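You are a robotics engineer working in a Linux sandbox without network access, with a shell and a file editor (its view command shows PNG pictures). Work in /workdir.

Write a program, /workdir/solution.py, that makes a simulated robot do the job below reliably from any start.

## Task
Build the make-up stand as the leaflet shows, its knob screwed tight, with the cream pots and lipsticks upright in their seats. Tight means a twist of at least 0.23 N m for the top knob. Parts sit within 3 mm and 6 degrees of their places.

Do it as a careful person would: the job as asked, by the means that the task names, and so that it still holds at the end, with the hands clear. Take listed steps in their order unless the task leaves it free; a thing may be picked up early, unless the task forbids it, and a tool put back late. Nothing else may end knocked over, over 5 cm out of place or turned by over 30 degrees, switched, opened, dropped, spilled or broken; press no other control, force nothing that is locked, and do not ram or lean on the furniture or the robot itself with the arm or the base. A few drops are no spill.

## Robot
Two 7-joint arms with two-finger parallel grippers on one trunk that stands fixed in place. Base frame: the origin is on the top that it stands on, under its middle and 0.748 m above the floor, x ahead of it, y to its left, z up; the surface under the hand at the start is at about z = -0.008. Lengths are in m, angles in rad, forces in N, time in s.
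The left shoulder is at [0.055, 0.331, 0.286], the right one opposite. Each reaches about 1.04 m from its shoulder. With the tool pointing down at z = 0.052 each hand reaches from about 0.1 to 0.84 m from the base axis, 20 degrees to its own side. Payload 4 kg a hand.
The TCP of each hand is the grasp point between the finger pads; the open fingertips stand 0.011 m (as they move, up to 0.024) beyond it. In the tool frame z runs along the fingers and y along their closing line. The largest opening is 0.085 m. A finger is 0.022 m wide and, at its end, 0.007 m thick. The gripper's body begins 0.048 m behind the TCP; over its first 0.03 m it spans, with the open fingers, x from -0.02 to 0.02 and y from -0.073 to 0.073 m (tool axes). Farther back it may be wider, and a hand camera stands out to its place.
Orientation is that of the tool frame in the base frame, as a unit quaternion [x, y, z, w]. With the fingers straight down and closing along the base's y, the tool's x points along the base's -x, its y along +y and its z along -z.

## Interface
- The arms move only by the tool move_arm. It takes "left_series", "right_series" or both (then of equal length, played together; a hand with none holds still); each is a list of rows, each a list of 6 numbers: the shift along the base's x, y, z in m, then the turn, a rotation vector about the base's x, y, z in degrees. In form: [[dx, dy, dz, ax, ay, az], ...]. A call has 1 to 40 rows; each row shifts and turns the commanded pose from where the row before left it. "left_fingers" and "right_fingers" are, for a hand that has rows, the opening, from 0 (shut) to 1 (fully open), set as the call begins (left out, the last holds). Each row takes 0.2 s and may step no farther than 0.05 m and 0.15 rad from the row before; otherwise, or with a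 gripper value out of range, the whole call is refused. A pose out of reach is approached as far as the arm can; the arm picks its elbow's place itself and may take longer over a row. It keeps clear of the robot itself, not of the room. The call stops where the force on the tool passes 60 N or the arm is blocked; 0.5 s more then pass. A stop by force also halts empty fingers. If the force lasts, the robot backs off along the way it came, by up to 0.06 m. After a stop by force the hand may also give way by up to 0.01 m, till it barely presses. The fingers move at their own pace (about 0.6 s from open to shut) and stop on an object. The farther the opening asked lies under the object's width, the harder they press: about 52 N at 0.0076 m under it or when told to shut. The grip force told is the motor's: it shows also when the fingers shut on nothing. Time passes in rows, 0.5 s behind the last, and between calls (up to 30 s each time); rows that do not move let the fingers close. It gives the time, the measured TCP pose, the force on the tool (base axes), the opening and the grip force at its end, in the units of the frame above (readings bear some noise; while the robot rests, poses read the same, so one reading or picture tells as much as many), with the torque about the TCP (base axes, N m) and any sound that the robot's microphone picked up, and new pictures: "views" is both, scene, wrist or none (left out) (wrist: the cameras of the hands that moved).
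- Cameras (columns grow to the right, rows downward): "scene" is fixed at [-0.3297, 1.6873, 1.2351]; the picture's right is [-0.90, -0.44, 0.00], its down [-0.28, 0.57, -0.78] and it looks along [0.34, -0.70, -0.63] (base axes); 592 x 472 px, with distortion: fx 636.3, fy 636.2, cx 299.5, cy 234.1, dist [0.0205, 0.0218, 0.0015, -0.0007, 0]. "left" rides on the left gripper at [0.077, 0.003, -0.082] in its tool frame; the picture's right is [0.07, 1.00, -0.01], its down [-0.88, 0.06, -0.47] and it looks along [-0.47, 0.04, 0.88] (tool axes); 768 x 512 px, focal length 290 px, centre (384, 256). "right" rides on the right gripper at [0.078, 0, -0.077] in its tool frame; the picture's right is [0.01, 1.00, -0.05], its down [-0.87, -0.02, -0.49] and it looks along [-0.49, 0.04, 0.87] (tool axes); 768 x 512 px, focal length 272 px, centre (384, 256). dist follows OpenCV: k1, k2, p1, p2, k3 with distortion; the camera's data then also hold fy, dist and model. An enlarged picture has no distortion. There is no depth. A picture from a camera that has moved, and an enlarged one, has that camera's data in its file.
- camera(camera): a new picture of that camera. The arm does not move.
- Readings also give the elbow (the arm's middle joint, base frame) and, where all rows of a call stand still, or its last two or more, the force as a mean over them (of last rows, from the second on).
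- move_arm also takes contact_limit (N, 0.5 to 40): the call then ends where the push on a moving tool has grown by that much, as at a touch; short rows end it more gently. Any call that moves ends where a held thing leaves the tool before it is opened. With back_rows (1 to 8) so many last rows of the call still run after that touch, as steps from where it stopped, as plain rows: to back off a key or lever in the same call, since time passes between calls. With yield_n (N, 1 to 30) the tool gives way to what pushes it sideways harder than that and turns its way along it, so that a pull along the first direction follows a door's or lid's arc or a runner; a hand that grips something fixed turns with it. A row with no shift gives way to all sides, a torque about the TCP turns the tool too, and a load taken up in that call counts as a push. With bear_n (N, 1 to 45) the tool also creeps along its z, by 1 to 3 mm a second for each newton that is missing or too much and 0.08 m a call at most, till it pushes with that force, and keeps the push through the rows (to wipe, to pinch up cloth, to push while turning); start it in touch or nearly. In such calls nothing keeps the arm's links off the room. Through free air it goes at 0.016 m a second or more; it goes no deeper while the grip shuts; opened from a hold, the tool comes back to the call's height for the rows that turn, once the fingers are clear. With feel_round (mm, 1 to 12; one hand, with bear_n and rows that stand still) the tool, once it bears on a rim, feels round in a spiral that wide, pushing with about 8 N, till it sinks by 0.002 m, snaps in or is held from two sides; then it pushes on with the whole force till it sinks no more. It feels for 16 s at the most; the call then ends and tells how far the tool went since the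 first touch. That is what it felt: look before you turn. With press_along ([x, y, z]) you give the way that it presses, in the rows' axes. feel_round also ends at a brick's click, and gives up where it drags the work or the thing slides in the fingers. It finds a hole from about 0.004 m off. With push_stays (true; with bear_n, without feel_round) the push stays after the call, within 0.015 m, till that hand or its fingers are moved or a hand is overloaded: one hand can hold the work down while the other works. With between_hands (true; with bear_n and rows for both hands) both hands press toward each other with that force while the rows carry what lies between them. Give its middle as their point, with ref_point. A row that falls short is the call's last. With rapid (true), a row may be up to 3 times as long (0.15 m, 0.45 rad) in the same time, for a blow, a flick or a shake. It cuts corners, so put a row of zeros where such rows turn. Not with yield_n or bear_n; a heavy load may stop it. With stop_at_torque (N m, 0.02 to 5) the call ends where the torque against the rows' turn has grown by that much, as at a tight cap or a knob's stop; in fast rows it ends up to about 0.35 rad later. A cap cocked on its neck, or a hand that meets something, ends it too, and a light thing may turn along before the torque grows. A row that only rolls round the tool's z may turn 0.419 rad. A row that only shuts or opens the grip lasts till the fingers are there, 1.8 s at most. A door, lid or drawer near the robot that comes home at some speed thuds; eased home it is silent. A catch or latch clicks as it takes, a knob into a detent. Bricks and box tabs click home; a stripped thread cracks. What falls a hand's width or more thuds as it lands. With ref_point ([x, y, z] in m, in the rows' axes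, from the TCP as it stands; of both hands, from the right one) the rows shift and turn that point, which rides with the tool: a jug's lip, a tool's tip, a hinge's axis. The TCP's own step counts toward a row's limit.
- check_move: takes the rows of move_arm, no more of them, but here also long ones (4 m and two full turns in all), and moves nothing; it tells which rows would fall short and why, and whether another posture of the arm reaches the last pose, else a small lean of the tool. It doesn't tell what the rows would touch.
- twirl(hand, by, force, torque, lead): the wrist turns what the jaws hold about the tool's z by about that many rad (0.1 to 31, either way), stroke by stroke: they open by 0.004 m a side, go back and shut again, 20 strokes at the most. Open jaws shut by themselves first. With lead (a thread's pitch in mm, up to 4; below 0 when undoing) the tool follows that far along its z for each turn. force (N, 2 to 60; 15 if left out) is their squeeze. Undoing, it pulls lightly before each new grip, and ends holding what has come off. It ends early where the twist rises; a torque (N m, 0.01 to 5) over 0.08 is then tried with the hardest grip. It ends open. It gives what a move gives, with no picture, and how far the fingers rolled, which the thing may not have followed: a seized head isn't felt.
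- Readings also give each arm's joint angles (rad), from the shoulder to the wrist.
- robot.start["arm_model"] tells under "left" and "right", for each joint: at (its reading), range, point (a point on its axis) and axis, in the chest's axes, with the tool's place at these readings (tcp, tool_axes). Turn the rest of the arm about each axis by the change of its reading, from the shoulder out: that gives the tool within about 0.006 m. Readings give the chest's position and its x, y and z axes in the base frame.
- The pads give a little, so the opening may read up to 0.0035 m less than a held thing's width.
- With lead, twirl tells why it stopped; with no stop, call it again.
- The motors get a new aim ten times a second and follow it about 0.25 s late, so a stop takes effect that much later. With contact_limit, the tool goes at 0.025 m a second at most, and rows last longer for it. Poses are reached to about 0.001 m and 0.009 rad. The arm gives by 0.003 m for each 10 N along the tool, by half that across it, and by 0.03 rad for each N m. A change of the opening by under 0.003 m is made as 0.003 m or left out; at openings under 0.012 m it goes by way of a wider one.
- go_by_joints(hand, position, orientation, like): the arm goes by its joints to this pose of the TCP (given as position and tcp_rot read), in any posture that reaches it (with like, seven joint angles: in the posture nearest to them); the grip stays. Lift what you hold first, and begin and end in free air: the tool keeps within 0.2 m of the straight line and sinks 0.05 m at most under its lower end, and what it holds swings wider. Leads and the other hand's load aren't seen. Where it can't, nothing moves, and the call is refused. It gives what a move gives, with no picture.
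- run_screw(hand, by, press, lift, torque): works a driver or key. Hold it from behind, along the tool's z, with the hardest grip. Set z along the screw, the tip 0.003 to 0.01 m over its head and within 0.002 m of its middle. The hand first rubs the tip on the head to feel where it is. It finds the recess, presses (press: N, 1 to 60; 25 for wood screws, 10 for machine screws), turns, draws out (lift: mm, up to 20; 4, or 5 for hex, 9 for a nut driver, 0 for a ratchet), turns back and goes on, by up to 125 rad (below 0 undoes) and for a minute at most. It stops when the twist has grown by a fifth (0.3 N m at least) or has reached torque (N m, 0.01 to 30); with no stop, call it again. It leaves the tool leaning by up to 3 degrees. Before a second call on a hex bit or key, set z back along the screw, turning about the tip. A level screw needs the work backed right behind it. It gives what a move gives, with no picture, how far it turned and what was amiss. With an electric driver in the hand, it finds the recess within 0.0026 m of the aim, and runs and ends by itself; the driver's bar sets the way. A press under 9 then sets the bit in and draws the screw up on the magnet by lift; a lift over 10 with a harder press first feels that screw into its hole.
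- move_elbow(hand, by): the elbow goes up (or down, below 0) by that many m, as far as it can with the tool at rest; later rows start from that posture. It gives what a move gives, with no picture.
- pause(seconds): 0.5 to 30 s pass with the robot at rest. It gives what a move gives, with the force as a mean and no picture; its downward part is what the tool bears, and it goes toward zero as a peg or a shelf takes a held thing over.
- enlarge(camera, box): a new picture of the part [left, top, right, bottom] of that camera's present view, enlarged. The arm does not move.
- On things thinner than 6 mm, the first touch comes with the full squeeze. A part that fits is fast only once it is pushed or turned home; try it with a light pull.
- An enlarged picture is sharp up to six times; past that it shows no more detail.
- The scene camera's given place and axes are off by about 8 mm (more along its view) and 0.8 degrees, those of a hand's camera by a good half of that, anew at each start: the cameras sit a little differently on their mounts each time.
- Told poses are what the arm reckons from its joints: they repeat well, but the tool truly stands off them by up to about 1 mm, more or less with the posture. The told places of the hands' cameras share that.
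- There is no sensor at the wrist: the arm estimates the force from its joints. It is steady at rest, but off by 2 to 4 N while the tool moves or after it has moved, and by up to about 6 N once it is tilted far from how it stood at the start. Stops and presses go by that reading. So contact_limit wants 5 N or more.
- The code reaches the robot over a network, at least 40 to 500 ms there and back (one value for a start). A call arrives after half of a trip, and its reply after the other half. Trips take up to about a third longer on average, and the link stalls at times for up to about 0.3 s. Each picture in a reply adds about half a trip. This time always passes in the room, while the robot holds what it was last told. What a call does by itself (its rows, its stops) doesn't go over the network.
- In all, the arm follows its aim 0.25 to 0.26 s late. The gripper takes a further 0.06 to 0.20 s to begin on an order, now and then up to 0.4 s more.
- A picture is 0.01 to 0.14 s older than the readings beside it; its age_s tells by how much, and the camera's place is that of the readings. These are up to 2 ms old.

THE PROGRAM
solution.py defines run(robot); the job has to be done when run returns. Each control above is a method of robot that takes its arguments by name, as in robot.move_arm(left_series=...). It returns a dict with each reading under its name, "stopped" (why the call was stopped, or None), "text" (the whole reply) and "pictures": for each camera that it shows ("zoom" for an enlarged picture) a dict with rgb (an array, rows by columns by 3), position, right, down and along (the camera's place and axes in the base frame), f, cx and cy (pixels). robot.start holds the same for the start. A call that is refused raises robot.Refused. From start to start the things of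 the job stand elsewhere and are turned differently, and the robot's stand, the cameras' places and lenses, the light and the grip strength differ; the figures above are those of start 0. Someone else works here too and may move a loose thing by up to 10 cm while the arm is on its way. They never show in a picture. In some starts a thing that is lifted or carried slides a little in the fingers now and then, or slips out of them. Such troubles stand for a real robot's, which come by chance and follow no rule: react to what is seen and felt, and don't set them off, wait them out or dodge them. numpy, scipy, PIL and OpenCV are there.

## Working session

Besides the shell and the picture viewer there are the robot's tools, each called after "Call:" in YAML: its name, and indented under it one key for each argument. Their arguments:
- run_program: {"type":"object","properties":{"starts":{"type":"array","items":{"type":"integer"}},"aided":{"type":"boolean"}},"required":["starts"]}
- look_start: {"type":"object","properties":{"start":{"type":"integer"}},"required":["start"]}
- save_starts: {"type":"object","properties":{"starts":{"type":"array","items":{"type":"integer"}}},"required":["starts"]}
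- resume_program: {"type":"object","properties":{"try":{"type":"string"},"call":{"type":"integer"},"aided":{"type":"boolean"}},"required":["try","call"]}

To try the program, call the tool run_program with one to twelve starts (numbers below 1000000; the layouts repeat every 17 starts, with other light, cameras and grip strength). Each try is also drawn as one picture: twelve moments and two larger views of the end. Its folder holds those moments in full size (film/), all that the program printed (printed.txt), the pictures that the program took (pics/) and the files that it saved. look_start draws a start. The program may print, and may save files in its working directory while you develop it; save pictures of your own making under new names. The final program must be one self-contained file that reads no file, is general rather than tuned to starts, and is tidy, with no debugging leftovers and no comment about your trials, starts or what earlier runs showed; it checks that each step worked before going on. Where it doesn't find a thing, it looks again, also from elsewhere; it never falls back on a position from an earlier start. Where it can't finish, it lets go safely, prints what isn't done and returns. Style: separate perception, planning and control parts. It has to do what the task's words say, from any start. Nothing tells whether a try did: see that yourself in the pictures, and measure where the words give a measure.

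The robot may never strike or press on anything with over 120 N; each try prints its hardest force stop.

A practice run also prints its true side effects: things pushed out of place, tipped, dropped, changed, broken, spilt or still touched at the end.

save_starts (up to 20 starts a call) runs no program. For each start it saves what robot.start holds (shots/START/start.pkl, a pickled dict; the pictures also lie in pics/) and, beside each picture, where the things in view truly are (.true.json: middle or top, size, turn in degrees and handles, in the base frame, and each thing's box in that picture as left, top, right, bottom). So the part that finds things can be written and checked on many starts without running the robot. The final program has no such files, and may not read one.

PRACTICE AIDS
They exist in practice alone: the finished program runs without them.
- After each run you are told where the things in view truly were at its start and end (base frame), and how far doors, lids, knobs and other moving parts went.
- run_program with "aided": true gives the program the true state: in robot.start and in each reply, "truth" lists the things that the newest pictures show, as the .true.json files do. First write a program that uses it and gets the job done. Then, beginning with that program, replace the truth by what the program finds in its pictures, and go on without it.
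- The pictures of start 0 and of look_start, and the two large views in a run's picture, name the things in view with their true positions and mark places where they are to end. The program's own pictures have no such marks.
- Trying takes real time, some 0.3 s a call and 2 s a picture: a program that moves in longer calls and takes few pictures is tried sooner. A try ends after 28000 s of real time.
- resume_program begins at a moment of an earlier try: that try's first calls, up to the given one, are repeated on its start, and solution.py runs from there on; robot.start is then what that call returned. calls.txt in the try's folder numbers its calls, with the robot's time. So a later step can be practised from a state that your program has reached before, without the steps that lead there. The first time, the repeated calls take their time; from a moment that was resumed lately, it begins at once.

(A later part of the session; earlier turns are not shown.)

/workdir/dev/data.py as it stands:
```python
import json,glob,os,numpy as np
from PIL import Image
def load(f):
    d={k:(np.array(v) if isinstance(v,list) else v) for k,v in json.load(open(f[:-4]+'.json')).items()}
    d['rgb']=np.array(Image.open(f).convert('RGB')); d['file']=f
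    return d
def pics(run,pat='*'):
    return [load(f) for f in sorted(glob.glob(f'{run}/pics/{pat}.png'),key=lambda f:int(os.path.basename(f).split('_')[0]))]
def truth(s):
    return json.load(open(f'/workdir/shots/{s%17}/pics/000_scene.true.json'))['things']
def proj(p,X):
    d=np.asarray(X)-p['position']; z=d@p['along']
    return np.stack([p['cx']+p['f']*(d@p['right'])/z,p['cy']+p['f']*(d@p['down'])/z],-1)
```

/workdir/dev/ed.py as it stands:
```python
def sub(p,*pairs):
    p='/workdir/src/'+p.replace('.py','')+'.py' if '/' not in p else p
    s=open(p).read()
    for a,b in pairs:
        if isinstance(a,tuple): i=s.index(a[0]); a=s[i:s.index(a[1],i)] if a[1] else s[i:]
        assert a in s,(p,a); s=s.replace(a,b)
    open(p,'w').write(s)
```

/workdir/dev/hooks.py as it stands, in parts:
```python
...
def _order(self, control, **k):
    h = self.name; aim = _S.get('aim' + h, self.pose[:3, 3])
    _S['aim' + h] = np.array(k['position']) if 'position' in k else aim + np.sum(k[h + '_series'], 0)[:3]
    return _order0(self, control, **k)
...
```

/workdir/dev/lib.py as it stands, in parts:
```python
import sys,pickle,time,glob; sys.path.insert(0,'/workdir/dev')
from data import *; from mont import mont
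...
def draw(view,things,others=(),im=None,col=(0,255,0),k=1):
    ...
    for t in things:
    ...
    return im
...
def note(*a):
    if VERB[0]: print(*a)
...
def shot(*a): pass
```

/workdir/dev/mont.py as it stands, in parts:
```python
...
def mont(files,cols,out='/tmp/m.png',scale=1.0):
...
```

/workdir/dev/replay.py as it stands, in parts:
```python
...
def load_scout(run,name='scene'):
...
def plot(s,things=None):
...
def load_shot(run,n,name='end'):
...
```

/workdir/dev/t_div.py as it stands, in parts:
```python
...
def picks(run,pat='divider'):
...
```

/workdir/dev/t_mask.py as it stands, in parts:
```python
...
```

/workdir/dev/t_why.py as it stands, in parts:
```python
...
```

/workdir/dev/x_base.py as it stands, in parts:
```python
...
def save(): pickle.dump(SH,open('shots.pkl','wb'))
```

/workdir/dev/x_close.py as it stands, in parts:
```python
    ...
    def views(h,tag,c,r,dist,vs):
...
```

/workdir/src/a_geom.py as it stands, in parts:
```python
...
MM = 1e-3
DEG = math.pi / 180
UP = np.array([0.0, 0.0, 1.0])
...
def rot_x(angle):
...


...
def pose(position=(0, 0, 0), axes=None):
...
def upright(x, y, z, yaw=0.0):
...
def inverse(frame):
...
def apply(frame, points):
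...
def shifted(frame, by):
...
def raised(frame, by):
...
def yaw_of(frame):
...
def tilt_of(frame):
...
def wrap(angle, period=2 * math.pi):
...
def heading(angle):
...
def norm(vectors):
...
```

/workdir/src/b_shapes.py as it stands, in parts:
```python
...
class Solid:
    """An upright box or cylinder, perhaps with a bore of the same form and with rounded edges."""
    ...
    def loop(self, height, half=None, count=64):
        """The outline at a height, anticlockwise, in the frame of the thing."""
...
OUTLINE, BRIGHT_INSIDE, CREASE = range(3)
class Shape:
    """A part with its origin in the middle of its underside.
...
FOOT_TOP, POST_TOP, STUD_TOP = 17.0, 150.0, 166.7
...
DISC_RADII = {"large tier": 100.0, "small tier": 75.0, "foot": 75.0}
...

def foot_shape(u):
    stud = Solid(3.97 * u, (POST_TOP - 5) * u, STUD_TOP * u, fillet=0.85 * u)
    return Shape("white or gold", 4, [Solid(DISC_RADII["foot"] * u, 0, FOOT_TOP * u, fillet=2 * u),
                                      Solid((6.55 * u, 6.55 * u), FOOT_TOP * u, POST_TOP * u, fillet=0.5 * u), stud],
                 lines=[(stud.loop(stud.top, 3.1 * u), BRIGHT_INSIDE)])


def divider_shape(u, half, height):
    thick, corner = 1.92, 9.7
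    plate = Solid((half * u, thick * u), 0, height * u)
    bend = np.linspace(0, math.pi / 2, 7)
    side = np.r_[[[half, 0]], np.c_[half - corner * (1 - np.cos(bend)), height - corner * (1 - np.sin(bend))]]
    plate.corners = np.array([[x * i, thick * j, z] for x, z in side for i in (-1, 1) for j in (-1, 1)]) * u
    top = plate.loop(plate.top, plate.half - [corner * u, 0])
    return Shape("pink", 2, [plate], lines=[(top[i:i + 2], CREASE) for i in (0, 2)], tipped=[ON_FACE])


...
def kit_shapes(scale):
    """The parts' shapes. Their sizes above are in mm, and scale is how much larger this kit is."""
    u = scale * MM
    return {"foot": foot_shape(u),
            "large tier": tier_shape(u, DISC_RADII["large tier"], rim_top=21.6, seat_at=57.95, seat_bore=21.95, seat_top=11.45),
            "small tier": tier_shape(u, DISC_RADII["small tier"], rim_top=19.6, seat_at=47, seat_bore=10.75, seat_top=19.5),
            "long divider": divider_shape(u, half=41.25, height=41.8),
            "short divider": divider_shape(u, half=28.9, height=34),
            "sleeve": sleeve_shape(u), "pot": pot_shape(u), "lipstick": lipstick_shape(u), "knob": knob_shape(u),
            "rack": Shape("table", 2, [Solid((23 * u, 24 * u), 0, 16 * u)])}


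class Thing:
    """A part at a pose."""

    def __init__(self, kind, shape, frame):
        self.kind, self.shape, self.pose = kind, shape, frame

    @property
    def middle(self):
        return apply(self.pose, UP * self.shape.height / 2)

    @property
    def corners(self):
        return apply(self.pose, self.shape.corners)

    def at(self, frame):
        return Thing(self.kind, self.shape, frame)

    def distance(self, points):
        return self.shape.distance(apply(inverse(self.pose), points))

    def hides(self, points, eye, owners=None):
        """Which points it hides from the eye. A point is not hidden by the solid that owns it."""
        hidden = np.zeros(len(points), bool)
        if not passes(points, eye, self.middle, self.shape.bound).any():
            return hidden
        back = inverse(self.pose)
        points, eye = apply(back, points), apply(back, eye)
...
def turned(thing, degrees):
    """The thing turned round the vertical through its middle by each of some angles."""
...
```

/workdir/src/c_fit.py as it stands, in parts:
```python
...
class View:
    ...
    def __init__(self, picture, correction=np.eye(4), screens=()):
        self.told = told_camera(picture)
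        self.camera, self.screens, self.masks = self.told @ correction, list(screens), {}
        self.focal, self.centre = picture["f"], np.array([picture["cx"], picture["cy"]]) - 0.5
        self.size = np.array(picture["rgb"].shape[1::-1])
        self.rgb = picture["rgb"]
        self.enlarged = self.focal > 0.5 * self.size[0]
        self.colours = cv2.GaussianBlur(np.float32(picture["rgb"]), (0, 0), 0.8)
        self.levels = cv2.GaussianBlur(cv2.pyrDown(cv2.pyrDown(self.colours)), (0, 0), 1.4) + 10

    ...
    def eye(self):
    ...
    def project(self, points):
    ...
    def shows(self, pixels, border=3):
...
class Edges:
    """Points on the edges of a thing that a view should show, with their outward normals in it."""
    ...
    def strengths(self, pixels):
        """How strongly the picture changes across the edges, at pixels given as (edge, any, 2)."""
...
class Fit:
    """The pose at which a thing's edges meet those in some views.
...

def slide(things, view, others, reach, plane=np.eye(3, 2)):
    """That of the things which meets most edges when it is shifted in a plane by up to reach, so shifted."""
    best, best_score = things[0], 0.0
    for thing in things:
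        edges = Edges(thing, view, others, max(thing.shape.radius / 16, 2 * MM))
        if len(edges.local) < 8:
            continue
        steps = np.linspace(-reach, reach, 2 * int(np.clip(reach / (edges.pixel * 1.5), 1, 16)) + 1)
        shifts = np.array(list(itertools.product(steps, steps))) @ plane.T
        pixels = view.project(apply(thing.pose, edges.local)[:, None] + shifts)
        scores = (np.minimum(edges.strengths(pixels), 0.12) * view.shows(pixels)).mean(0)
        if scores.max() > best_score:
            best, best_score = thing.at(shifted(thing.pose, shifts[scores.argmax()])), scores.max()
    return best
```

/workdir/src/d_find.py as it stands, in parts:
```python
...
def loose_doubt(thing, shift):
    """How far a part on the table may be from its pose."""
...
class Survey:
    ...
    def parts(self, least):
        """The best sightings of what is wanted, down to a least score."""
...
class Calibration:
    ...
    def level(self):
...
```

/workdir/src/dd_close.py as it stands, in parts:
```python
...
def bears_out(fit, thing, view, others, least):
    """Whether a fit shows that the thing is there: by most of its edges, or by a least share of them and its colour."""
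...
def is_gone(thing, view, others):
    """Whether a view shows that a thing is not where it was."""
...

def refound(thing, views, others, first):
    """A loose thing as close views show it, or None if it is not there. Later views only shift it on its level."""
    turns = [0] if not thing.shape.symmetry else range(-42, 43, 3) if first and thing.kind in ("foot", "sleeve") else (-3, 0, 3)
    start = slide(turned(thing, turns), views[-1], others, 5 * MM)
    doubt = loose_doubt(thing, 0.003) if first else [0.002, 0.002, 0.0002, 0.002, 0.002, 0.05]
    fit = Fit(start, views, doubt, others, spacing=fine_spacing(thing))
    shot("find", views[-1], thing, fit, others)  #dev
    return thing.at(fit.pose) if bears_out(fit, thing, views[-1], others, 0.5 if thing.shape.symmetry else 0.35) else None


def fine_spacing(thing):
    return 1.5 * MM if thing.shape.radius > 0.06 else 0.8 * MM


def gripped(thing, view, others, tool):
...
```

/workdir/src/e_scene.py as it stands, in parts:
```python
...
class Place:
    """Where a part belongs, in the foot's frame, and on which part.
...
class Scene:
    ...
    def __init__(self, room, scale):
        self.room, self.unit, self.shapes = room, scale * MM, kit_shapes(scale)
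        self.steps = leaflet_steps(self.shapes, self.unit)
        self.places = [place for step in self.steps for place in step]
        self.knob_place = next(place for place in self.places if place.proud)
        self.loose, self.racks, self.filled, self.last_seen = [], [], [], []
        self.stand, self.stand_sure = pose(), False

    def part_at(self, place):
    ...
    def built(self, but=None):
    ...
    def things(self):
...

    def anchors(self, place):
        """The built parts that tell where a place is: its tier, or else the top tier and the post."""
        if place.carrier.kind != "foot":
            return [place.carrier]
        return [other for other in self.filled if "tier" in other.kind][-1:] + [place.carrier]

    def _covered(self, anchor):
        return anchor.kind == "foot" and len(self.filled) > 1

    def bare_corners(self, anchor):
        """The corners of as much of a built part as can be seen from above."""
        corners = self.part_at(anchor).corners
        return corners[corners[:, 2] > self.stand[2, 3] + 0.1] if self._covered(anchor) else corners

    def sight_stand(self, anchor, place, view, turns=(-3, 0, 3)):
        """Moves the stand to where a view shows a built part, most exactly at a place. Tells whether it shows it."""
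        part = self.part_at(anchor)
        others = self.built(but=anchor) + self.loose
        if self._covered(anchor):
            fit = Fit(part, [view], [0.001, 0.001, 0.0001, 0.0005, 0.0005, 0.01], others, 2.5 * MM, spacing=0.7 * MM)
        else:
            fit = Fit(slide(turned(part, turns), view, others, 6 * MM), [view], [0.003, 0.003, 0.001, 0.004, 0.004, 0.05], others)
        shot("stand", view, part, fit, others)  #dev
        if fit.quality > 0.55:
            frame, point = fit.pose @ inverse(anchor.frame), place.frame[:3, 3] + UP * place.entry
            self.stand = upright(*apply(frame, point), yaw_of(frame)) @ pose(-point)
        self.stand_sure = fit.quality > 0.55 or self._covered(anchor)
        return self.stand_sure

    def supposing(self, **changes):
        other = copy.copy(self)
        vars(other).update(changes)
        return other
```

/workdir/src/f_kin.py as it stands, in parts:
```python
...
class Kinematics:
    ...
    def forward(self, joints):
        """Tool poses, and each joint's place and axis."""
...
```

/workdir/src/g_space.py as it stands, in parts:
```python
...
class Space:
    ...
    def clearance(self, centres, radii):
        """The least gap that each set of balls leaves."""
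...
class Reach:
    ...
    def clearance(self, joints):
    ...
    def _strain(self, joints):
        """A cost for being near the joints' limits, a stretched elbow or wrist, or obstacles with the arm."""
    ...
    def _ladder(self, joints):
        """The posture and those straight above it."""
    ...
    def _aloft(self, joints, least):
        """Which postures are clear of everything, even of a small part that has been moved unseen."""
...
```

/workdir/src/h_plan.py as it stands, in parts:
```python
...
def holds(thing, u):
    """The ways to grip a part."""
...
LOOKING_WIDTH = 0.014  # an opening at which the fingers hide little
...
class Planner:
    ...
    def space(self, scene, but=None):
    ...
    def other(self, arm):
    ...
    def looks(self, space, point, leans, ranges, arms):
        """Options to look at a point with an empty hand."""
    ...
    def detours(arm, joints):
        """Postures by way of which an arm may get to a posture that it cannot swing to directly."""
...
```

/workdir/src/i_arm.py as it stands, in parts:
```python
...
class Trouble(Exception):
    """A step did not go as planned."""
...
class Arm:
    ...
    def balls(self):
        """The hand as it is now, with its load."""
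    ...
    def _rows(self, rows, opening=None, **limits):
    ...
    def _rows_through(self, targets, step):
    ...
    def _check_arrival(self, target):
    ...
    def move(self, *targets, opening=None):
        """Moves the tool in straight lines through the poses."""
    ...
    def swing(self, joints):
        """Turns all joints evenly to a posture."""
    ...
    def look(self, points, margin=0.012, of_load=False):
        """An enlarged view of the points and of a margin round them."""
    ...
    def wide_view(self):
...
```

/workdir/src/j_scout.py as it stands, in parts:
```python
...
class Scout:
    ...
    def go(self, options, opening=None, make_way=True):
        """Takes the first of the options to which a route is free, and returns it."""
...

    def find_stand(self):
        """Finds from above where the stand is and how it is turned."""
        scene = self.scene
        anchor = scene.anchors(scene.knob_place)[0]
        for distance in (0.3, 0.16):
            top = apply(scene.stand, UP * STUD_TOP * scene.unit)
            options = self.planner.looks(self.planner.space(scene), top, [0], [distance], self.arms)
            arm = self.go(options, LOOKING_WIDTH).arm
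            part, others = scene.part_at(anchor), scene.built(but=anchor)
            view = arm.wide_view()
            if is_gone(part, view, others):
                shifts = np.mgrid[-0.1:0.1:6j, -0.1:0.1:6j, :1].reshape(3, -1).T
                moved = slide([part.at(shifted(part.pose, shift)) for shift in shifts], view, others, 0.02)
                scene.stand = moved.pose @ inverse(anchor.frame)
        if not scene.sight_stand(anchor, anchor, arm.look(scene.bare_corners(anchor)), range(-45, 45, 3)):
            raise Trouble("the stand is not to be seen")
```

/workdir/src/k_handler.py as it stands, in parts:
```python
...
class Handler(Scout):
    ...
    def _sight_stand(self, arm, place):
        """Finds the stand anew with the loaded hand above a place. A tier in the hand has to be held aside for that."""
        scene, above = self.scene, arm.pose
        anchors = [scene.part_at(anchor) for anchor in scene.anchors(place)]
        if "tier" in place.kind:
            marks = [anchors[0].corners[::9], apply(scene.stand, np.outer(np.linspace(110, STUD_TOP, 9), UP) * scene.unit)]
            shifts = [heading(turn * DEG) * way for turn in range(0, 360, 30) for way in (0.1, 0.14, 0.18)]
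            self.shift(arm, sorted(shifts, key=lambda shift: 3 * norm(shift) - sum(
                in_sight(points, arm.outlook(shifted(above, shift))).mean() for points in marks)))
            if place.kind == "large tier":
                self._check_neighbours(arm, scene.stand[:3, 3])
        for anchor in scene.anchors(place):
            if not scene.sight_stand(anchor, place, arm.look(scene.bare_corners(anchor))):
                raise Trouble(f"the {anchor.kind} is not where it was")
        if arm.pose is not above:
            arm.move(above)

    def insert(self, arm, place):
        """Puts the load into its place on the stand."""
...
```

```bash
cd /workdir && cp -r src /tmp/src_024 && cat > /tmp/e.py <<'EOF'
import sys; sys.path.insert(0,'/workdir/dev')
from ed import sub
sub('c_fit',
(('        self.colours = cv2.GaussianBlur(np.float32','    @property\n    def eye'),'''
    @property
    @functools.lru_cache(6)
    def colours(self):
        return cv2.GaussianBlur(np.float32(self.rgb), (0, 0), 0.8)

    @property
    @functools.lru_cache(6)
    def levels(self):
        """The brightness round each pixel, in a picture of a quarter of the size."""
        return cv2.GaussianBlur(cv2.pyrDown(cv2.pyrDown(self.colours)), (0, 0), 1.4) + 10

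'''),
(('def slide(things',None),'''def best_of(fits):
    """The best of some fits, which are made only till one of them is very good."""
    made = []
    for fit in fits:
        made.append(fit)
        if fit.quality > 0.93 and fit.weakest > 0.75:
            break
    return max(made, key=lambda fit: fit.quality + 0.3 * fit.weakest)


def slide(things, view, others, reach, plane=np.eye(3, 2)):
    """That of the things which meets most edges when it is shifted in a plane by up to reach, so shifted."""
    best, best_score = things[0], 0.0
    for thing in things:
        edges = Edges(thing, view, others, np.clip(thing.shape.radius / 16, MM, 6 * MM))
        if len(edges.local) < 8:
            continue
        steps = np.linspace(-reach, reach, 2 * int(np.clip(reach / (edges.pixel * 1.5), 1, 16)) + 1)
        shifts = np.array(list(itertools.product(steps, steps))) @ plane.T
        pixels = view.project(apply(thing.pose, edges.local)[:, None] + shifts)
        scores = (np.minimum(edges.strengths(pixels), 0.12) * view.shows(pixels)).mean(0)
        if scores.max() > best_score:
            best, best_score = thing.at(shifted(thing.pose, shifts[scores.argmax()])), scores.max()
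    return best


'''))
sub('b_shapes',
(('def foot_shape','def divider_shape'),'''def post_shape(u):
    bar = Solid((6.55 * u, 6.55 * u), FOOT_TOP * u, POST_TOP * u, fillet=0.5 * u)
    stud = Solid(3.97 * u, (POST_TOP - 5) * u, STUD_TOP * u, fillet=0.85 * u)
    return Shape("gold", 4, [bar, stud], lines=[(stud.loop(stud.top, 3.1 * u), BRIGHT_INSIDE)])


def foot_shape(u):
    post = post_shape(u)
    return Shape("white or gold", 4, [Solid(DISC_RADII["foot"] * u, 0, FOOT_TOP * u, fillet=2 * u), *post.solids], lines=post.lines)


'''),
('{"foot": foot_shape(u),','{"foot": foot_shape(u), "post": post_shape(u),'))
sub('e_scene',
('''        self.stand, self.stand_sure = pose(), False
''','''        self.post = Place("post", pose(), entry=STUD_TOP * self.unit)
        self.stand, self.post_yaw, self.stand_sure = pose(), 0.0, False
'''),
(('    def anchors(self','    def supposing'),'''    def anchors(self, place):
        """The built parts that tell where a place is: its tier, or else the topmost disc and the post."""
        if place.carrier.kind != "foot":
            return [place.carrier]
        return [[other for other in self.filled if other.kind in DISC_RADII][-1]] + [self.post] * (self.knob_place not in self.filled)

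    def telling_corners(self, anchor):
        """The corners of as much of a built part as needs to be seen."""
        corners = self.part_at(anchor).corners
        return corners[corners[:, 2] > self.stand[2, 3] + 0.1] if anchor is self.post else corners

    def sight_stand(self, anchor, place, view, turns=None):
        """Moves the stand to where a view shows a built part, most exactly at a place. Tells whether it shows it.

        turns are angles by which it may have turned. The post shows its turn only from straight above.
        """
        part, turnable = self.part_at(anchor), "tier" in anchor.kind or (anchor is self.post and turns)
        others = self.built(but=self.places[0] if anchor is self.post else anchor) + self.loose
        doubt, reach = [0.003, 0.003, 0.001, 0.004, 0.004], 6 * MM
        if anchor is self.post:
            part, doubt, reach = part.at(upright(*part.pose[:3, 3], self.post_yaw)), [0.001, 0.001, 0.0001, 0.0005, 0.0005], 3 * MM
        start = slide(turned(part, (turns or (-3, 0, 3)) if turnable else [0]), view, others, reach)
        fit = Fit(start, [view], [*doubt, 0.05 if turnable else 0.0005], others, reach / 2, spacing=fine_spacing(part))
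        shot("stand", view, part, fit, others)  #dev
        if fit.quality > 0.55:
            frame, point = fit.pose @ inverse(anchor.frame), place.frame[:3, 3] + UP * place.entry
            self.stand = upright(*apply(frame, point), yaw_of(frame)) @ pose(-point)
            self.post_yaw = yaw_of(frame) if anchor is self.post else self.post_yaw
        self.stand_sure = fit.quality > 0.55 or (anchor is self.post and not turns)
        return self.stand_sure

'''))
sub('j_scout',
(('    def find_stand',None),'''    def find_stand(self):
        """Finds from above where the stand is and how it is turned."""
        scene = self.scene
        anchors = scene.anchors(scene.knob_place)
        for distance in (0.3, 0.16, 0.16):
            top = apply(scene.stand, UP * scene.post.entry)
            options = self.planner.looks(self.planner.space(scene), top, [0], [distance], self.arms)
            arm = self.go(options, LOOKING_WIDTH).arm
            disc, others = scene.part_at(anchors[0]), scene.built(but=anchors[0])
            view = arm.wide_view()
            if is_gone(disc, view, others):
                shifts = np.mgrid[-0.1:0.1:6j, -0.1:0.1:6j, :1].reshape(3, -1).T
                moved = slide([disc.at(shifted(disc.pose, shift)) for shift in shifts], view, others, 0.02)
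                scene.stand = moved.pose @ inverse(anchors[0].frame)
            elif distance < 0.2:
                break
        for anchor in anchors:
            if not scene.sight_stand(anchor, anchor, arm.look(scene.telling_corners(anchor)), range(-45, 45, 3)):
                raise Trouble("the stand is not to be seen")


'''))
sub('k_handler',('bare_corners','telling_corners'))
sub('dd_close',
(('def refound','def fine_spacing'),'''def refound(thing, views, others, first):
    """A loose thing as close views show it, or None if it is not there. Later views only shift it on its level."""
    turns = [0] if not thing.shape.symmetry else range(-42, 43, 3) if first and thing.kind in ("foot", "sleeve") else (-3, 0, 3)
    doubt = loose_doubt(thing, 0.003) if first else [0.002, 0.002, 0.0002, 0.002, 0.002, 0.05]
    starts = [thing]
    if first and "divider" in thing.kind:
        starts += [thing.at(raised(thing.pose, up * MM) @ pose(axes=rot_x(roll * DEG))) for up in (0, 6, -6) for roll in (-5, 5)]
    fit = best_of(Fit(slide(turned(start, turns), views[-1], others, 6 * MM), views, doubt, others, spacing=fine_spacing(thing))
                  for start in starts)
    shot("find", views[-1], thing, fit, others)  #dev
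    return thing.at(fit.pose) if bears_out(fit, thing, views[-1], others, 0.5 if thing.shape.symmetry else 0.35) else None


'''))
EOF
python /tmp/e.py && cat > dev/t_div2.py <<'EOF'
from t_div import *
import lib
F=[]
lib.shot=lambda tag,v,t,fit,o:F.append(fit)
for n in (200,202,203,204,205,206,207,208,211):
    run='/workdir/runs/024_start%d'%n; tr=[t for t in truth(n) if 'divider' in t['name']]
    for o in picks(run):
        s,v,t,others,old=load_shot(run,o[0][0]); t0=time.time(); r=refound(t,[v.before,v],others,True); f=F[-1]
        b=min(tr,key=lambda x:norm(np.array(x['centre'])-t.middle)); e=lambda p:(t.at(p).middle-b['centre'])@p[:3,:3]*1e3
        if norm(e(old))<15 and (max(norm(e(old)),norm(e(f.pose)))>1.5 or f.quality<.85): print(n,o[0][0],t.kind[0],e(t.pose),e(old),e(f.pose),'tilt %.1f q %.2f w %.2f %.1fs'%(tilt_of(f.pose)/DEG,f.quality,f.weakest,time.time()-t0))
EOF
cd dev && python t_div2.py
```

```text
202 103 l [-0.1  1.6  1. ] [-0.9  1.9  1. ] [ 0.2 -0.   1. ] tilt 0.3 q 0.94 w 0.64 0.8s
202 110 l [ 0.2  1.6 -2.1] [ 1.   4.5 -2.5] [0.9 4.2 0.5] tilt 0.2 q 0.95 w 0.65 0.7s
202 153 l [ 3.1 -2.  -5.6] [ 0.6  0.7 -6.1] [0.7 0.4 0.6] tilt 0.4 q 0.98 w 0.65 0.7s
202 258 s [0.5 2.  0.5] [-0.3  4.2 -0.7] [-0.3  4.2 -0.7] tilt 4.3 q 0.97 w 0.30 0.7s
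202 265 s [ 1.   2.  -3.1] [ 1.6  4.2 -0.5] [ 1.6  4.2 -0.5] tilt 0.3 q 0.96 w 0.82 0.1s
203 116 s [-0.5 -1.1  1.9] [-1.  -1.2  0.1] [-1.  -1.2  0.1] tilt 0.4 q 0.98 w 0.47 0.7s
203 137 s [-2.1 -1.3  6.6] [-7.5 -0.9  7.7] [ 0.8 -1.  -0.1] tilt 0.3 q 0.95 w 0.55 0.8s
204 56 l [ 0.8 -0.7  1.3] [ 1.2 -0.2 -1.1] [ 1.2 -0.2 -1.1] tilt 0.1 q 0.96 w 0.91 0.1s
206 31 l [ 0.1 -2.1 -6.8] [ 0.1  0.  -6.7] [ 0.3 -0.3 -0.3] tilt 0.3 q 0.98 w 0.61 0.8s
208 115 s [-0.6  2.9 -0.3] [-1.7  0.5 -0.4] [ 0.6 -0.3 -0.5] tilt 0.2 q 0.96 w 0.67 0.6s
208 122 s [-0.5  0.5 -4.9] [ 1.8 -3.7 -2.1] [-0.  -1.5 -1.4] tilt 9.4 q 0.94 w 0.11 0.6s
211 93 l [ 0.3 -1.3  2.6] [ 0.3 -1.6  0.1] [ 0.3 -1.6  0.1] tilt 0.1 q 1.00 w 0.79 0.1s
```

```bash
cd /workdir/dev && cat > /tmp/t.py <<'EOF'
from t_div import *
import lib
F=[]
lib.shot=lambda tag,v,t,fit,o:F.append(fit)
ims=[]
for n,k in ((208,122),(202,258)):
    s,v,t,others,old=load_shot('/workdir/runs/024_start%d'%n,k); r=refound(t,[v.before,v],others,True)
    ims+=[draw(x,[r],others) for x in (v.before,v)]
    s,v,t,others,old=load_shot('/workdir/runs/024_start%d'%n,k+1); ims+=[draw(v,[r],others)]
mont(ims,3,scale=.6)
for n,k in ((200,15),(202,20),(203,25),(204,26),(205,31),(206,20),(207,20),(208,15),(209,17),(211,27)):
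    s,v,t,others,old=load_shot('/workdir/runs/024_start%d'%n,k); sc=s.scene; sc.filled=sc.places[:1]; sc.stand=t.pose; sc.loose=[]
    for a in sc.anchors(sc.knob_place): sc.sight_stand(a,a,v,range(-45,45,3))
    tr=[x for x in truth(n) if 'foot' in x['name']][0]
    print(n,'%.1f'%wrap(sc.post_yaw/DEG-tr['yaw'],90),(sc.stand[:2,3]-tr['centre'][:2])*1e3,'%.2f %.2f'%(F[-1].quality,F[-1].weakest))
EOF
PYTHONPATH=. python /tmp/t.py
```

```text
Traceback (most recent call last):
  File "/tmp/t.py", line 1, in <module>
    from t_div import *
  File "/workdir/dev/t_div.py", line 1, in <module>
    from replay import *
  File "/workdir/dev/replay.py", line 2, in <module>
    from t_mask import *
  File "/workdir/dev/t_mask.py", line 1, in <module>
    from lib import *
  File "/workdir/dev/lib.py", line 3, in <module>
    for _f in sorted(glob.glob('/workdir/src/*.py')): exec(compile(open(_f).read(),_f,'exec'))
                                                      ~~~~^^^^^^^^^^^^^^^^^^^^^^^^^^^^^^^^^^^^
  File "/workdir/src/a_geom.py", line 13, in <module>
    import cv2
ModuleNotFoundError: No module named 'cv2'
```

View /tmp/m.png

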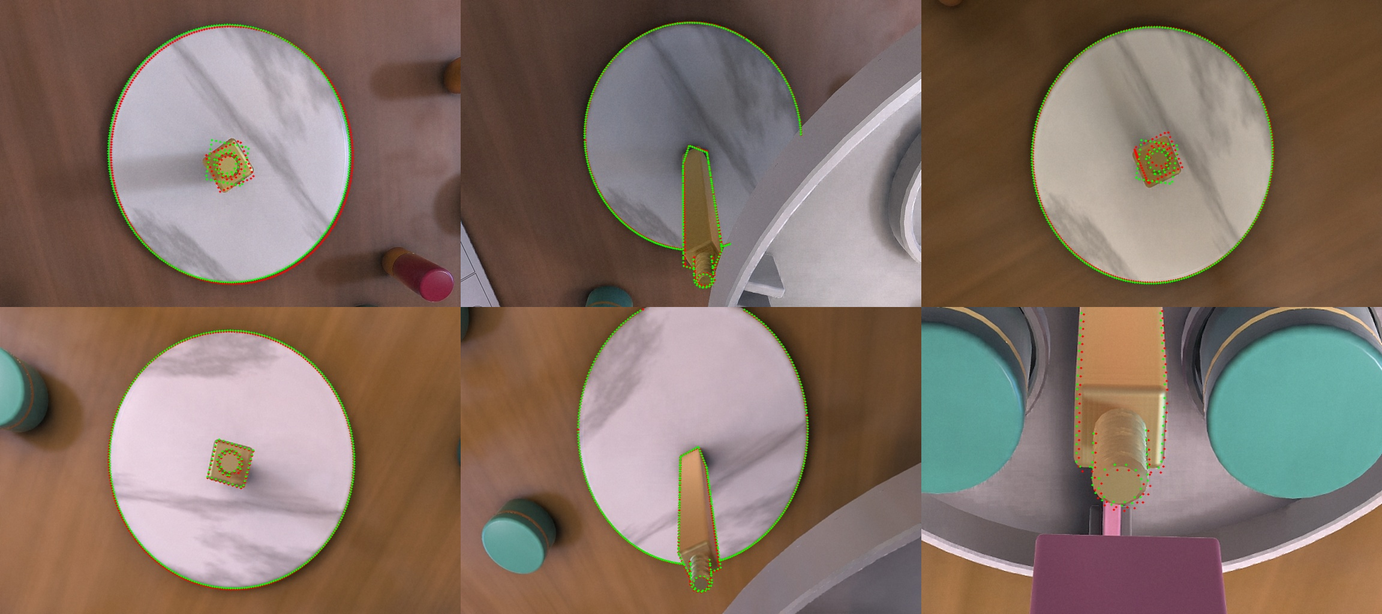

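```bash
cd /workdir/dev && cp /tmp/t.py tmp.py && python tmp.py
```

```text
200 1.5 [-0.2 -0.4] 0.59 0.56
202 1.4 [-0.8 -0.2] 0.69 0.59
203 3.4 [ 26.8 -15.2] 0.82 0.44
204 -0.4 [ 101.  -124.7] 0.66 0.55
205 -0.6 [-1.  -0.6] 0.61 0.43
206 18.7 [53.5  7.5] 0.59 0.51
207 14.1 [ 17.4 -31.1] 0.70 0.50
208 1.7 [-0.4 -0.1] 0.76 0.71
209 -2.9 [ 0.1 -0.3] 0.70 0.60
211 -17.4 [-13.4 -23. ] 0.78 0.70
```

```bash
cd /workdir/dev && cp /tmp/m.png /tmp/m2.png && cat > tmp.py <<'EOF'
from t_div import *
import lib
F=[]
lib.shot=lambda tag,v,t,fit,o:F.append(fit)
ims=[]
for n,k in ((200,15),(202,20),(203,25),(204,26),(205,31),(206,20),(207,20),(208,15),(209,17),(211,27)):
    s,v,t,others,old=load_shot('/workdir/runs/024_start%d'%n,k); sc=s.scene; sc.filled=sc.places[:1]; sc.stand=t.pose; sc.loose=[]
    for a in sc.anchors(sc.knob_place): sc.sight_stand(a,a,v,range(-45,45,3))
    p=sc.part_at(sc.post).at(F[-1].pose); c=(v.project(apply(p.pose,UP*.15))*2).astype(int)
    ims.append(draw(v,[p],k=2)[c[1]-120:c[1]+120,c[0]-120:c[0]+120])
mont(ims,5)
from PIL import Image
a,b=Image.open('/tmp/m2.png'),Image.open('/tmp/m.png'); m=Image.new('RGB',(a.size[0],a.size[1]+b.size[1])); m.paste(a,(0,0)); m.paste(b,(0,a.size[1])); m.save('/tmp/m.png')
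EOF
python tmp.py
```

```text
(no output)
```

View /tmp/m.png

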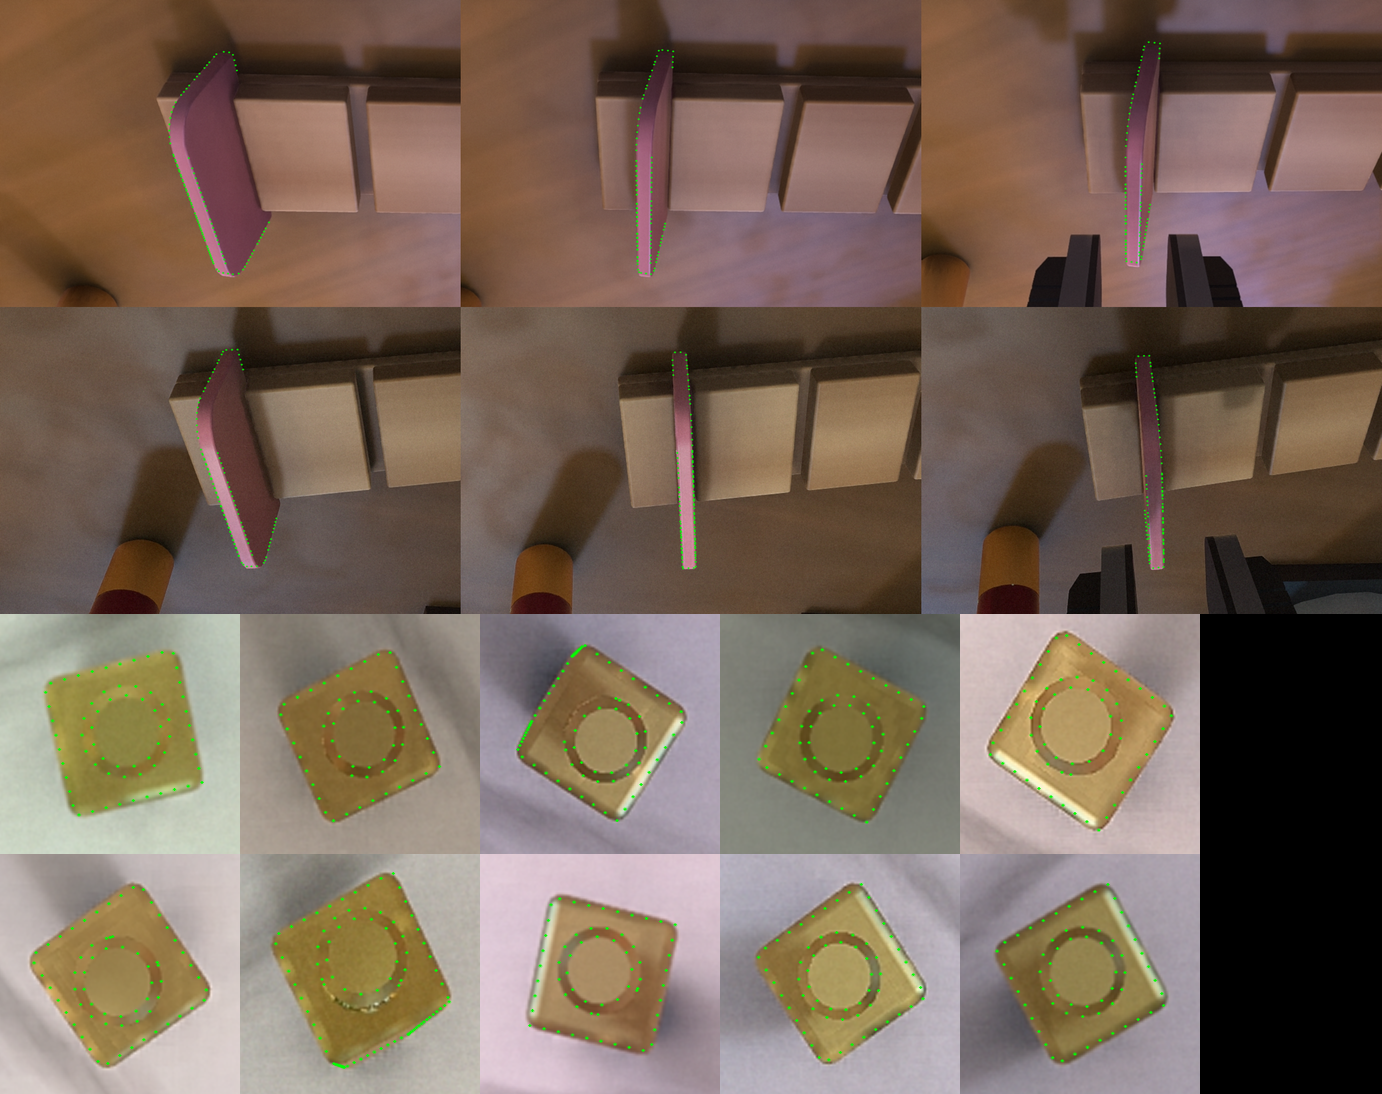

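```bash
cd /workdir && cat > /tmp/e.py <<'EOF'
import sys; sys.path.insert(0,'/workdir/dev')
from ed import sub
sub('b_shapes',
(('        rings = []\n','    def distance(self, points):\n        """Signed'),'''        count, rings = 64 if self.round else 16 if self.fillet else 4, []
        outward = np.array([heading(turn)[:2] for turn in (np.arange(count) + 0.5) * 2 * math.pi / count])
        core = (outward if self.round else np.sign(outward)) * (self.half - self.fillet)
        for angle in np.linspace(0, math.pi / 2, 5 if self.fillet else 1):
            flat, drop = core + outward * self.fillet * math.cos(angle), self.fillet * (1 - math.sin(angle))
            rings += [np.c_[flat, np.full(count, height)] for height in (self.top - drop, self.bottom + drop)]
        return np.vstack(rings)

'''),
('Solid((6.55 * u, 6.55 * u), FOOT_TOP * u, POST_TOP * u, fillet=0.5 * u)','Solid((7 * u, 7 * u), (FOOT_TOP - 1) * u, POST_TOP * u, fillet=1.4 * u)'))
EOF
python /tmp/e.py; cd dev; cat > tmp.py <<'EOF'
from t_div import *
import lib
F=[]
lib.shot=lambda tag,v,t,fit,o:F.append(fit)
S=[]
for n,k,k2 in ((200,15,19),(202,20,25),(203,25,30),(204,26,31),(205,31,36),(206,20,25),(207,20,25),(208,15,20),(209,17,22),(211,27,44)):
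    S.append((n,load_shot('/workdir/runs/024_start%d'%n,k),load_shot('/workdir/runs/024_start%d'%n,k2)[1]))
for h,f in ((7,1.4),(7,1),(6.85,1),(6.9,1.4),(7.1,1.4)):
  R=[]
  for n,(s,v,t,others,old),v2 in S:
    sc=s.scene; sc.filled=sc.places[:1]; sc.stand=t.pose; sc.loose=[]; u=sc.unit
    sh=sc.shapes['post']; sc.shapes['post']=Shape('gold',4,[Solid((h*u,h*u),16*u,150*u,fillet=f*u),sh.solids[1]],lines=sh.lines)
    for a in sc.anchors(sc.knob_place): sc.sight_stand(a,a,v,range(-45,45,3))
    tr=[x for x in truth(n) if 'foot' in x['name']][0]; q=F[-1].quality; p=sc.stand[:2,3]
    for a in sc.anchors(sc.knob_place): sc.sight_stand(a,sc.places[1],v2)
    R.append((wrap(sc.post_yaw/DEG-tr['yaw'],90),q*10,F[-1].quality*10,norm(sc.stand[:2,3]-p)*1e3))
  print(h,f,np.mean(R,0)[1:]); print(np.array(R).T) if h==7 and f==1.4 else 0
EOF
python tmp.py
```

```text
7 1.4 [9.3 8.7 0.5]
[[ -0.4   0.5   3.9   0.5  -1.1  20.5  15.9   0.3  -0.3 -16. ]
 [  8.    9.5   9.5   9.4   9.6   8.8   8.7   9.9   9.9   9.8]
 [  8.6   8.6   8.3   9.6   9.3   8.9   8.1   8.    8.3   9.1]
 [  0.2   0.7   0.7   0.3   0.6   0.3   0.3   0.5   0.9   0.3]]
7 1 [9.1 7.4 0.5]
6.85 1 [9.3 8.8 0.4]
6.9 1.4 [9.3 8.9 0.4]
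7.1 1.4 [9.  7.6 0.6]
```

```bash
cd /workdir && sed -i 's/Solid((7 \* u, 7 \* u), (FOOT_TOP - 1) \* u, POST_TOP \* u, fillet=1.4 \* u)/Solid((6.9 * u, 6.9 * u), (FOOT_TOP - 1) * u, POST_TOP * u, fillet=1.2 * u)/' src/b_shapes.py; grep -E "SITE|PICK|no route|TROUBLE|SET DOWN" runs/024_start200/log.txt | awk '!s[substr($0,13,70)]++' | head -14 | cut -c1-330; echo; grep -E "SITE|PICK|no route|TROUBLE|SET DOWN" runs/024_start207/log.txt | awk '!s[substr($0,13,70)]++' | tail -n +9 | head -8 | cut -c1-200
```

```text
 197.7  69.6 SITE [ 0.358 -0.03  -0.008] -2.8856194597864926
 232.2  70.8 PICK left large tier [0.456 0.355 0.009] cost 1.9 lean 10
 294.2  74.7 PICK left long divider [0.204 0.35  0.018] cost 1.5 lean 30
 350.1  76.8 PICK left long divider [0.207 0.388 0.018] cost 1.5 lean 30
 376.9  77.6 no route left [-0.153  0.512 -0.009  2.277  0.152  0.874  0.1  ] [1.004 1.104 0.001 0.733 0.138 1.816 0.276]
 376.9  77.6 TROUBLE no arm can get to where it is needed
 376.9  77.6 SET DOWN left long divider [ 0.43   0.36  -0.008]
 382.3  77.9 TROUBLE the left arm refused to move: it found no way there; nothing moved

 609.9  83.6 PICK right pot [0.468 0.178 0.015] cost 1.2 lean 10
 656.8  85.9 PICK right pot [ 0.145 -0.2    0.011] cost 1.6 lean 30
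 706.8  88.0 PICK right pot [0.154 0.306 0.013] cost 1.4 lean 20
 737.4  88.7 no route right [ 1.263  1.136 -0.01   0.76  -0.309  1.399 -1.069] [ 0.982  0.97   0.     1.06  -0.082  1.445 -0.232]
 737.4  88.8 no route right [ 1.263  1.136 -0.01   0.76  -0.309  1.399 -1.069] [ 1.026  0.98  -0.     1.038 -0.009  1.466 -0.036]
 737.4  89.5 TROUBLE no arm can get to where it is needed
 737.4  89.5 SET DOWN right pot [ 0.16   0.24  -0.009]
 737.4  94.8 SET DOWN right pot [ 0.43   0.3   -0.009]
```

```bash
cd /workdir/dev && cat > tmp.py <<'EOF'
from replay import *
ims=[]
for n in (200,207):
    s=load_scout('/workdir/runs/024_start%d'%n,'trouble1'); ims.append(plot(s)); ims.append(sorted(glob.glob('/workdir/runs/024_start%d/film/*'%n))[-3])
mont(ims,2,scale=.7)
EOF
python tmp.py; ls ../runs/024_start200/film
```

```text
00_0s.png
01_26s.png
02_45s.png
03_78s.png
04_106s.png
05_128s.png
06_145s.png
07_198s.png
08_254s.png
09_305s.png
10_357s.png
11_410s.png
```

View /tmp/m.png

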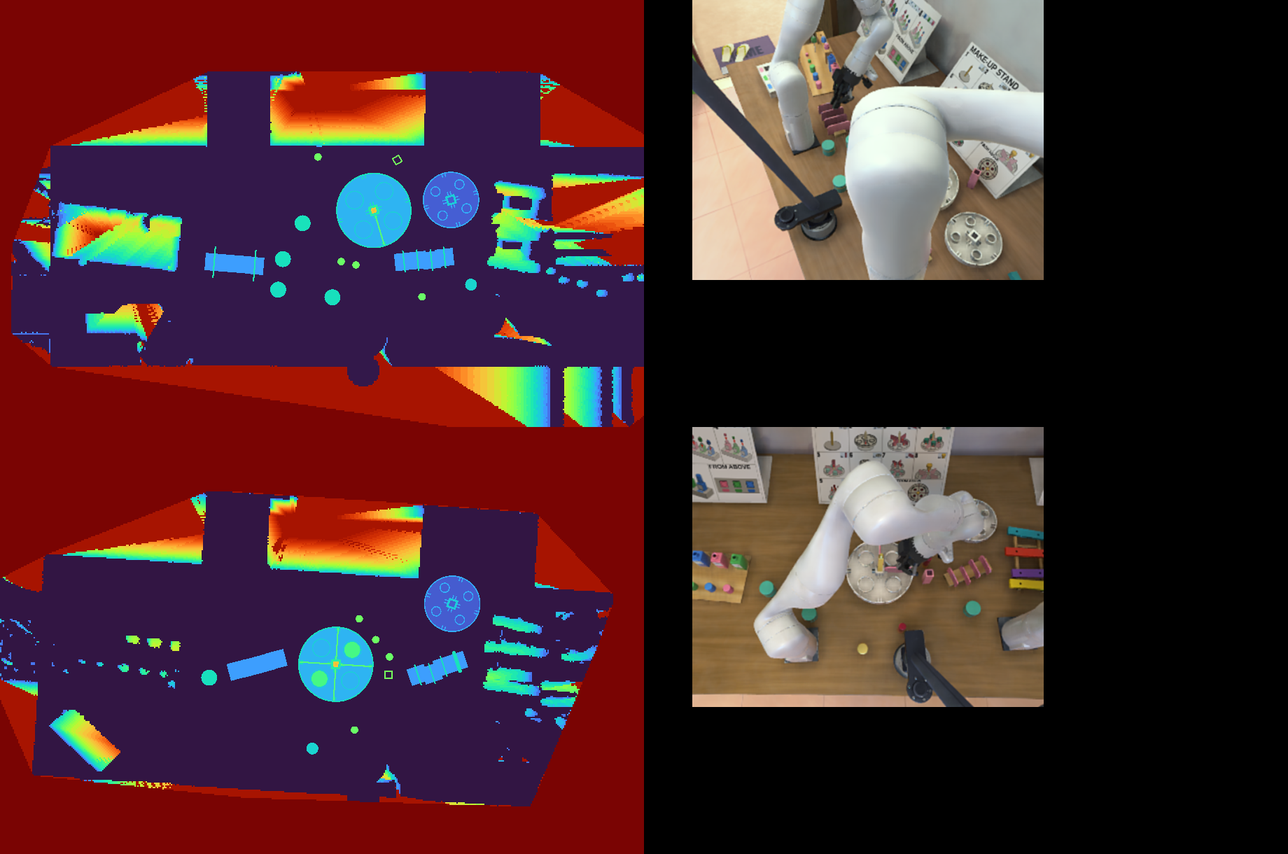

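```bash
cd /workdir && cat > /tmp/e.py <<'EOF'
import sys; sys.path.insert(0,'/workdir/dev')
from ed import sub
sub('g_space',
(('    def _aloft(self','def arm_rods'),'''    def _margins(self, joints, least):
        """How much clearer and higher the postures are than a swing needs, which stays above the loose parts."""
        tools = self.kinematics.forward(joints)[0]
        lowest = (tools[:, 2, :3] @ self.balls[:, :3].T + tools[:, 2, 3:] - self.balls[:, 3]).min(1)
        return np.minimum(lowest - self.space.level - self.FLOOR, self.clearance(joints) - least)

    def _free(self, start, end, least):
        """Whether a swing is free. From an end that is short of margin it has to lead to more."""
        path = np.linspace(start, end, 4 * int(np.abs(end - start).max() / 0.2) + 5)
        for part in (path[::4], path):
            margins, places = self._margins(part, least), self.kinematics.forward(part)[0][:, :3, 3]
            excused = np.min([margins[i] - MM + 0.2 * norm(places - places[i]) for i in (0, -1)], axis=0)
            if (margins < np.minimum(excused, 0)).any():
                return False
        return True

    def route(self, start, end, rest):
        """Postures that lead from above start to above end by turning the joints evenly, or None."""
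        ups, downs = self._ladder(start), self._ladder(end)
        for least in (0.022, 0.008):
            firsts, lasts = (np.flatnonzero(self._margins(np.array(rungs), least) > 0) for rungs in (ups, downs))
            for first, last in sorted(itertools.product(firsts, lasts), key=sum):
                if self._free(ups[first], downs[last], least):
                    return [ups[first], downs[last]]
        return self._detour(ups[-1], downs[-1], rest)

    def _detour(self, start, end, rest):
        """A route by way of postures that are scattered round and between its ends and the arm's rest, or None."""
        chance, corners = np.random.default_rng(0), np.array([start, end, rest])
        scattered = np.vstack([(chance.dirichlet([0.5] * 3, (150, 7)) * corners.T).sum(-1),
                               corners.repeat(50, 0) + chance.normal(0, 0.2, (150, 7))])
        scattered = scattered[self._strain(scattered) < np.inf]
        for least in (0.012, 0.004):
            stops = scattered[self._margins(scattered, least) > 0]
            firsts, lasts = ([home] + [stop for stop in stops[np.argsort(norm(stops - home))[:60:2]] if self._free(home, stop, least)]
                             for home in (start, end))
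            ways = [[start, first, last, end] for first, last in itertools.product(firsts, lasts)]
            for way in sorted(ways, key=lambda way: np.abs(np.diff(way, axis=0)).max(1).sum())[:200]:
                if self._free(way[1], way[2], least):
                    return way
        return None


'''))
sub('h_plan',(('    @staticmethod\n    def detours','    def grips'),''))
sub('j_scout',('self.planner.detours(arm, option.joints))','arm.rest)'))
sub('i_arm',
('''class Dropped(Trouble):''','''class Refusal(Trouble):
    """The robot has refused a call."""


class Dropped(Trouble):'''),
('raise Trouble(f"the {self.name} arm refused','raise Refusal(f"the {self.name} arm refused'),
(('        if self.load and ("left the tool"','            kind, self.load'),'''        if self.load and (self.squeeze < 0.5 or self.width < max(self.hold.width - 4 * MM, MM)):
'''),
(('    def move(self','    def rise_to'),'''    def move(self, *targets, opening=None):
        """Moves the tool in straight lines through the poses. It goes on if the load has only slid in the fingers."""
        self._rows(self._rows_through(targets, 0.025 if self.load else 0.04), opening)
        if "left the tool" in (self.stopped or ""):
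            self._rows(self._rows_through(targets[-1:], 0.025))
        self._check_arrival(targets[-1])

'''),
(('    def swing(self','    def travel'),'''    def swing(self, joints):
        """Turns all joints evenly to a posture. Where the robot will not, the tool is led along the same way."""
        legs = np.linspace(self.joints, joints, math.ceil((np.abs(joints - self.joints) / np.r_[[1.1] * 6, 3.3]).max() + 1e-9) + 1)
        for start, like in zip(legs, legs[1:]):
            way = self.kinematics.forward(np.linspace(start, like, 13)[1:])[0]
            try:
                self._order(self.robot.go_by_joints, hand=self.name, position=way[-1][:3, 3].tolist(), like=like.tolist(),
                            orientation=Rotation.from_matrix(way[-1][:3, :3]).as_quat().tolist())
            except Refusal:
                note("REFUSED", start, like)  #dev
                for part in np.split(way, 3):
                    self.move(*part)
            self._check_arrival(way[-1])

'''),
('''        for joints in route[1:]:
            self.swing(joints)
''','''        for before, joints in zip(route, route[1:]):
            if joints is not before:
                self.swing(joints)
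'''))
EOF
python /tmp/e.py; cd dev; cat > tmp.py <<'EOF'
from replay import *
for n,h,e,kind in ((200,0,[1.004,1.104,0.001,0.733,0.138,1.816,0.276],'long divider'),(207,1,[ 0.982,0.97,0.,1.06,-0.082,1.445,-0.232],'pot')):
    s=load_scout('/workdir/runs/024_start%d'%n,'trouble1'); a=s.arms[h]; t=Thing(kind,s.scene.shapes[kind],pose()); hold=holds(t,s.scene.unit)[0]
    a.pose=a.kinematics.forward(a.joints[None])[0][0]; a.width=hold.width
    a.load=t.at(inverse(min(hold.grasps,key=lambda g:tilt_of(a.pose@inverse(g)))))
    R=s.planner.reach(a,s.planner.space(s.scene),a.balls(),s.planner.other(a).joints); t0=time.time(); w=R.route(a.joints,np.array(e),a.rest)
    print(time.time()-t0,len(R._ladder(a.joints)),R.clearance(np.array([a.joints,e])),a.rest,s.planner.other(a).kinematics.forward(s.planner.other(a).joints[None])[0][0,:3,3]); 
    if w: print(np.c_[w,a.kinematics.forward(np.array(w))[0][:,:3,3],R.clearance(np.array(w))])
EOF
python tmp.py; python t_why.py 024:211:5
```

```text
0.2940242290496826 9 [0.026 0.001] [-0.412 -0.072  0.103  1.452  0.009  1.761 -0.002] [ 0.302 -0.47   0.455]
[[-0.166  0.004 -0.019  1.658  0.124  1.991  0.252  0.217  0.387  0.41   0.078]
 [ 0.037  0.063  0.075  1.41   0.035  1.88   0.196  0.335  0.349  0.434  0.08 ]
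 [ 1.005  1.052  0.006  0.589  0.145  2.01   0.307  0.378 -0.094  0.205  0.003]
 [ 1.005  1.052  0.006  0.589  0.145  2.01   0.307  0.378 -0.094  0.205  0.003]]
0.2483537197113037 5 [0.006 0.01 ] [-0.508 -0.069  0.023  1.449 -0.002  1.763  0.007] [0.201 0.573 0.456]
[[ 1.265  1.058 -0.008  0.416 -0.315  1.801 -1.199  0.159  0.306  0.232  0.003]
 [ 1.265  1.058 -0.008  0.416 -0.315  1.801 -1.199  0.159  0.306  0.232  0.003]
 [ 0.983  0.847  0.003  0.661 -0.09   1.966 -0.275  0.331  0.124  0.293  0.08 ]
 [ 0.983  0.847  0.003  0.661 -0.09   1.966 -0.275  0.331  0.124  0.293  0.08 ]]
024:211:5
  pick [0.157 0.252 0.018] 1 ###.....### #####.##### [20. 21. 21. 18.  3. 11. 20. 21. 21. 21. 20.]
  put  [0.461 0.037] ........... ........... [-3. -2. -2. -2. -2. -2.  2.  0. -2. -2. -3.]
```

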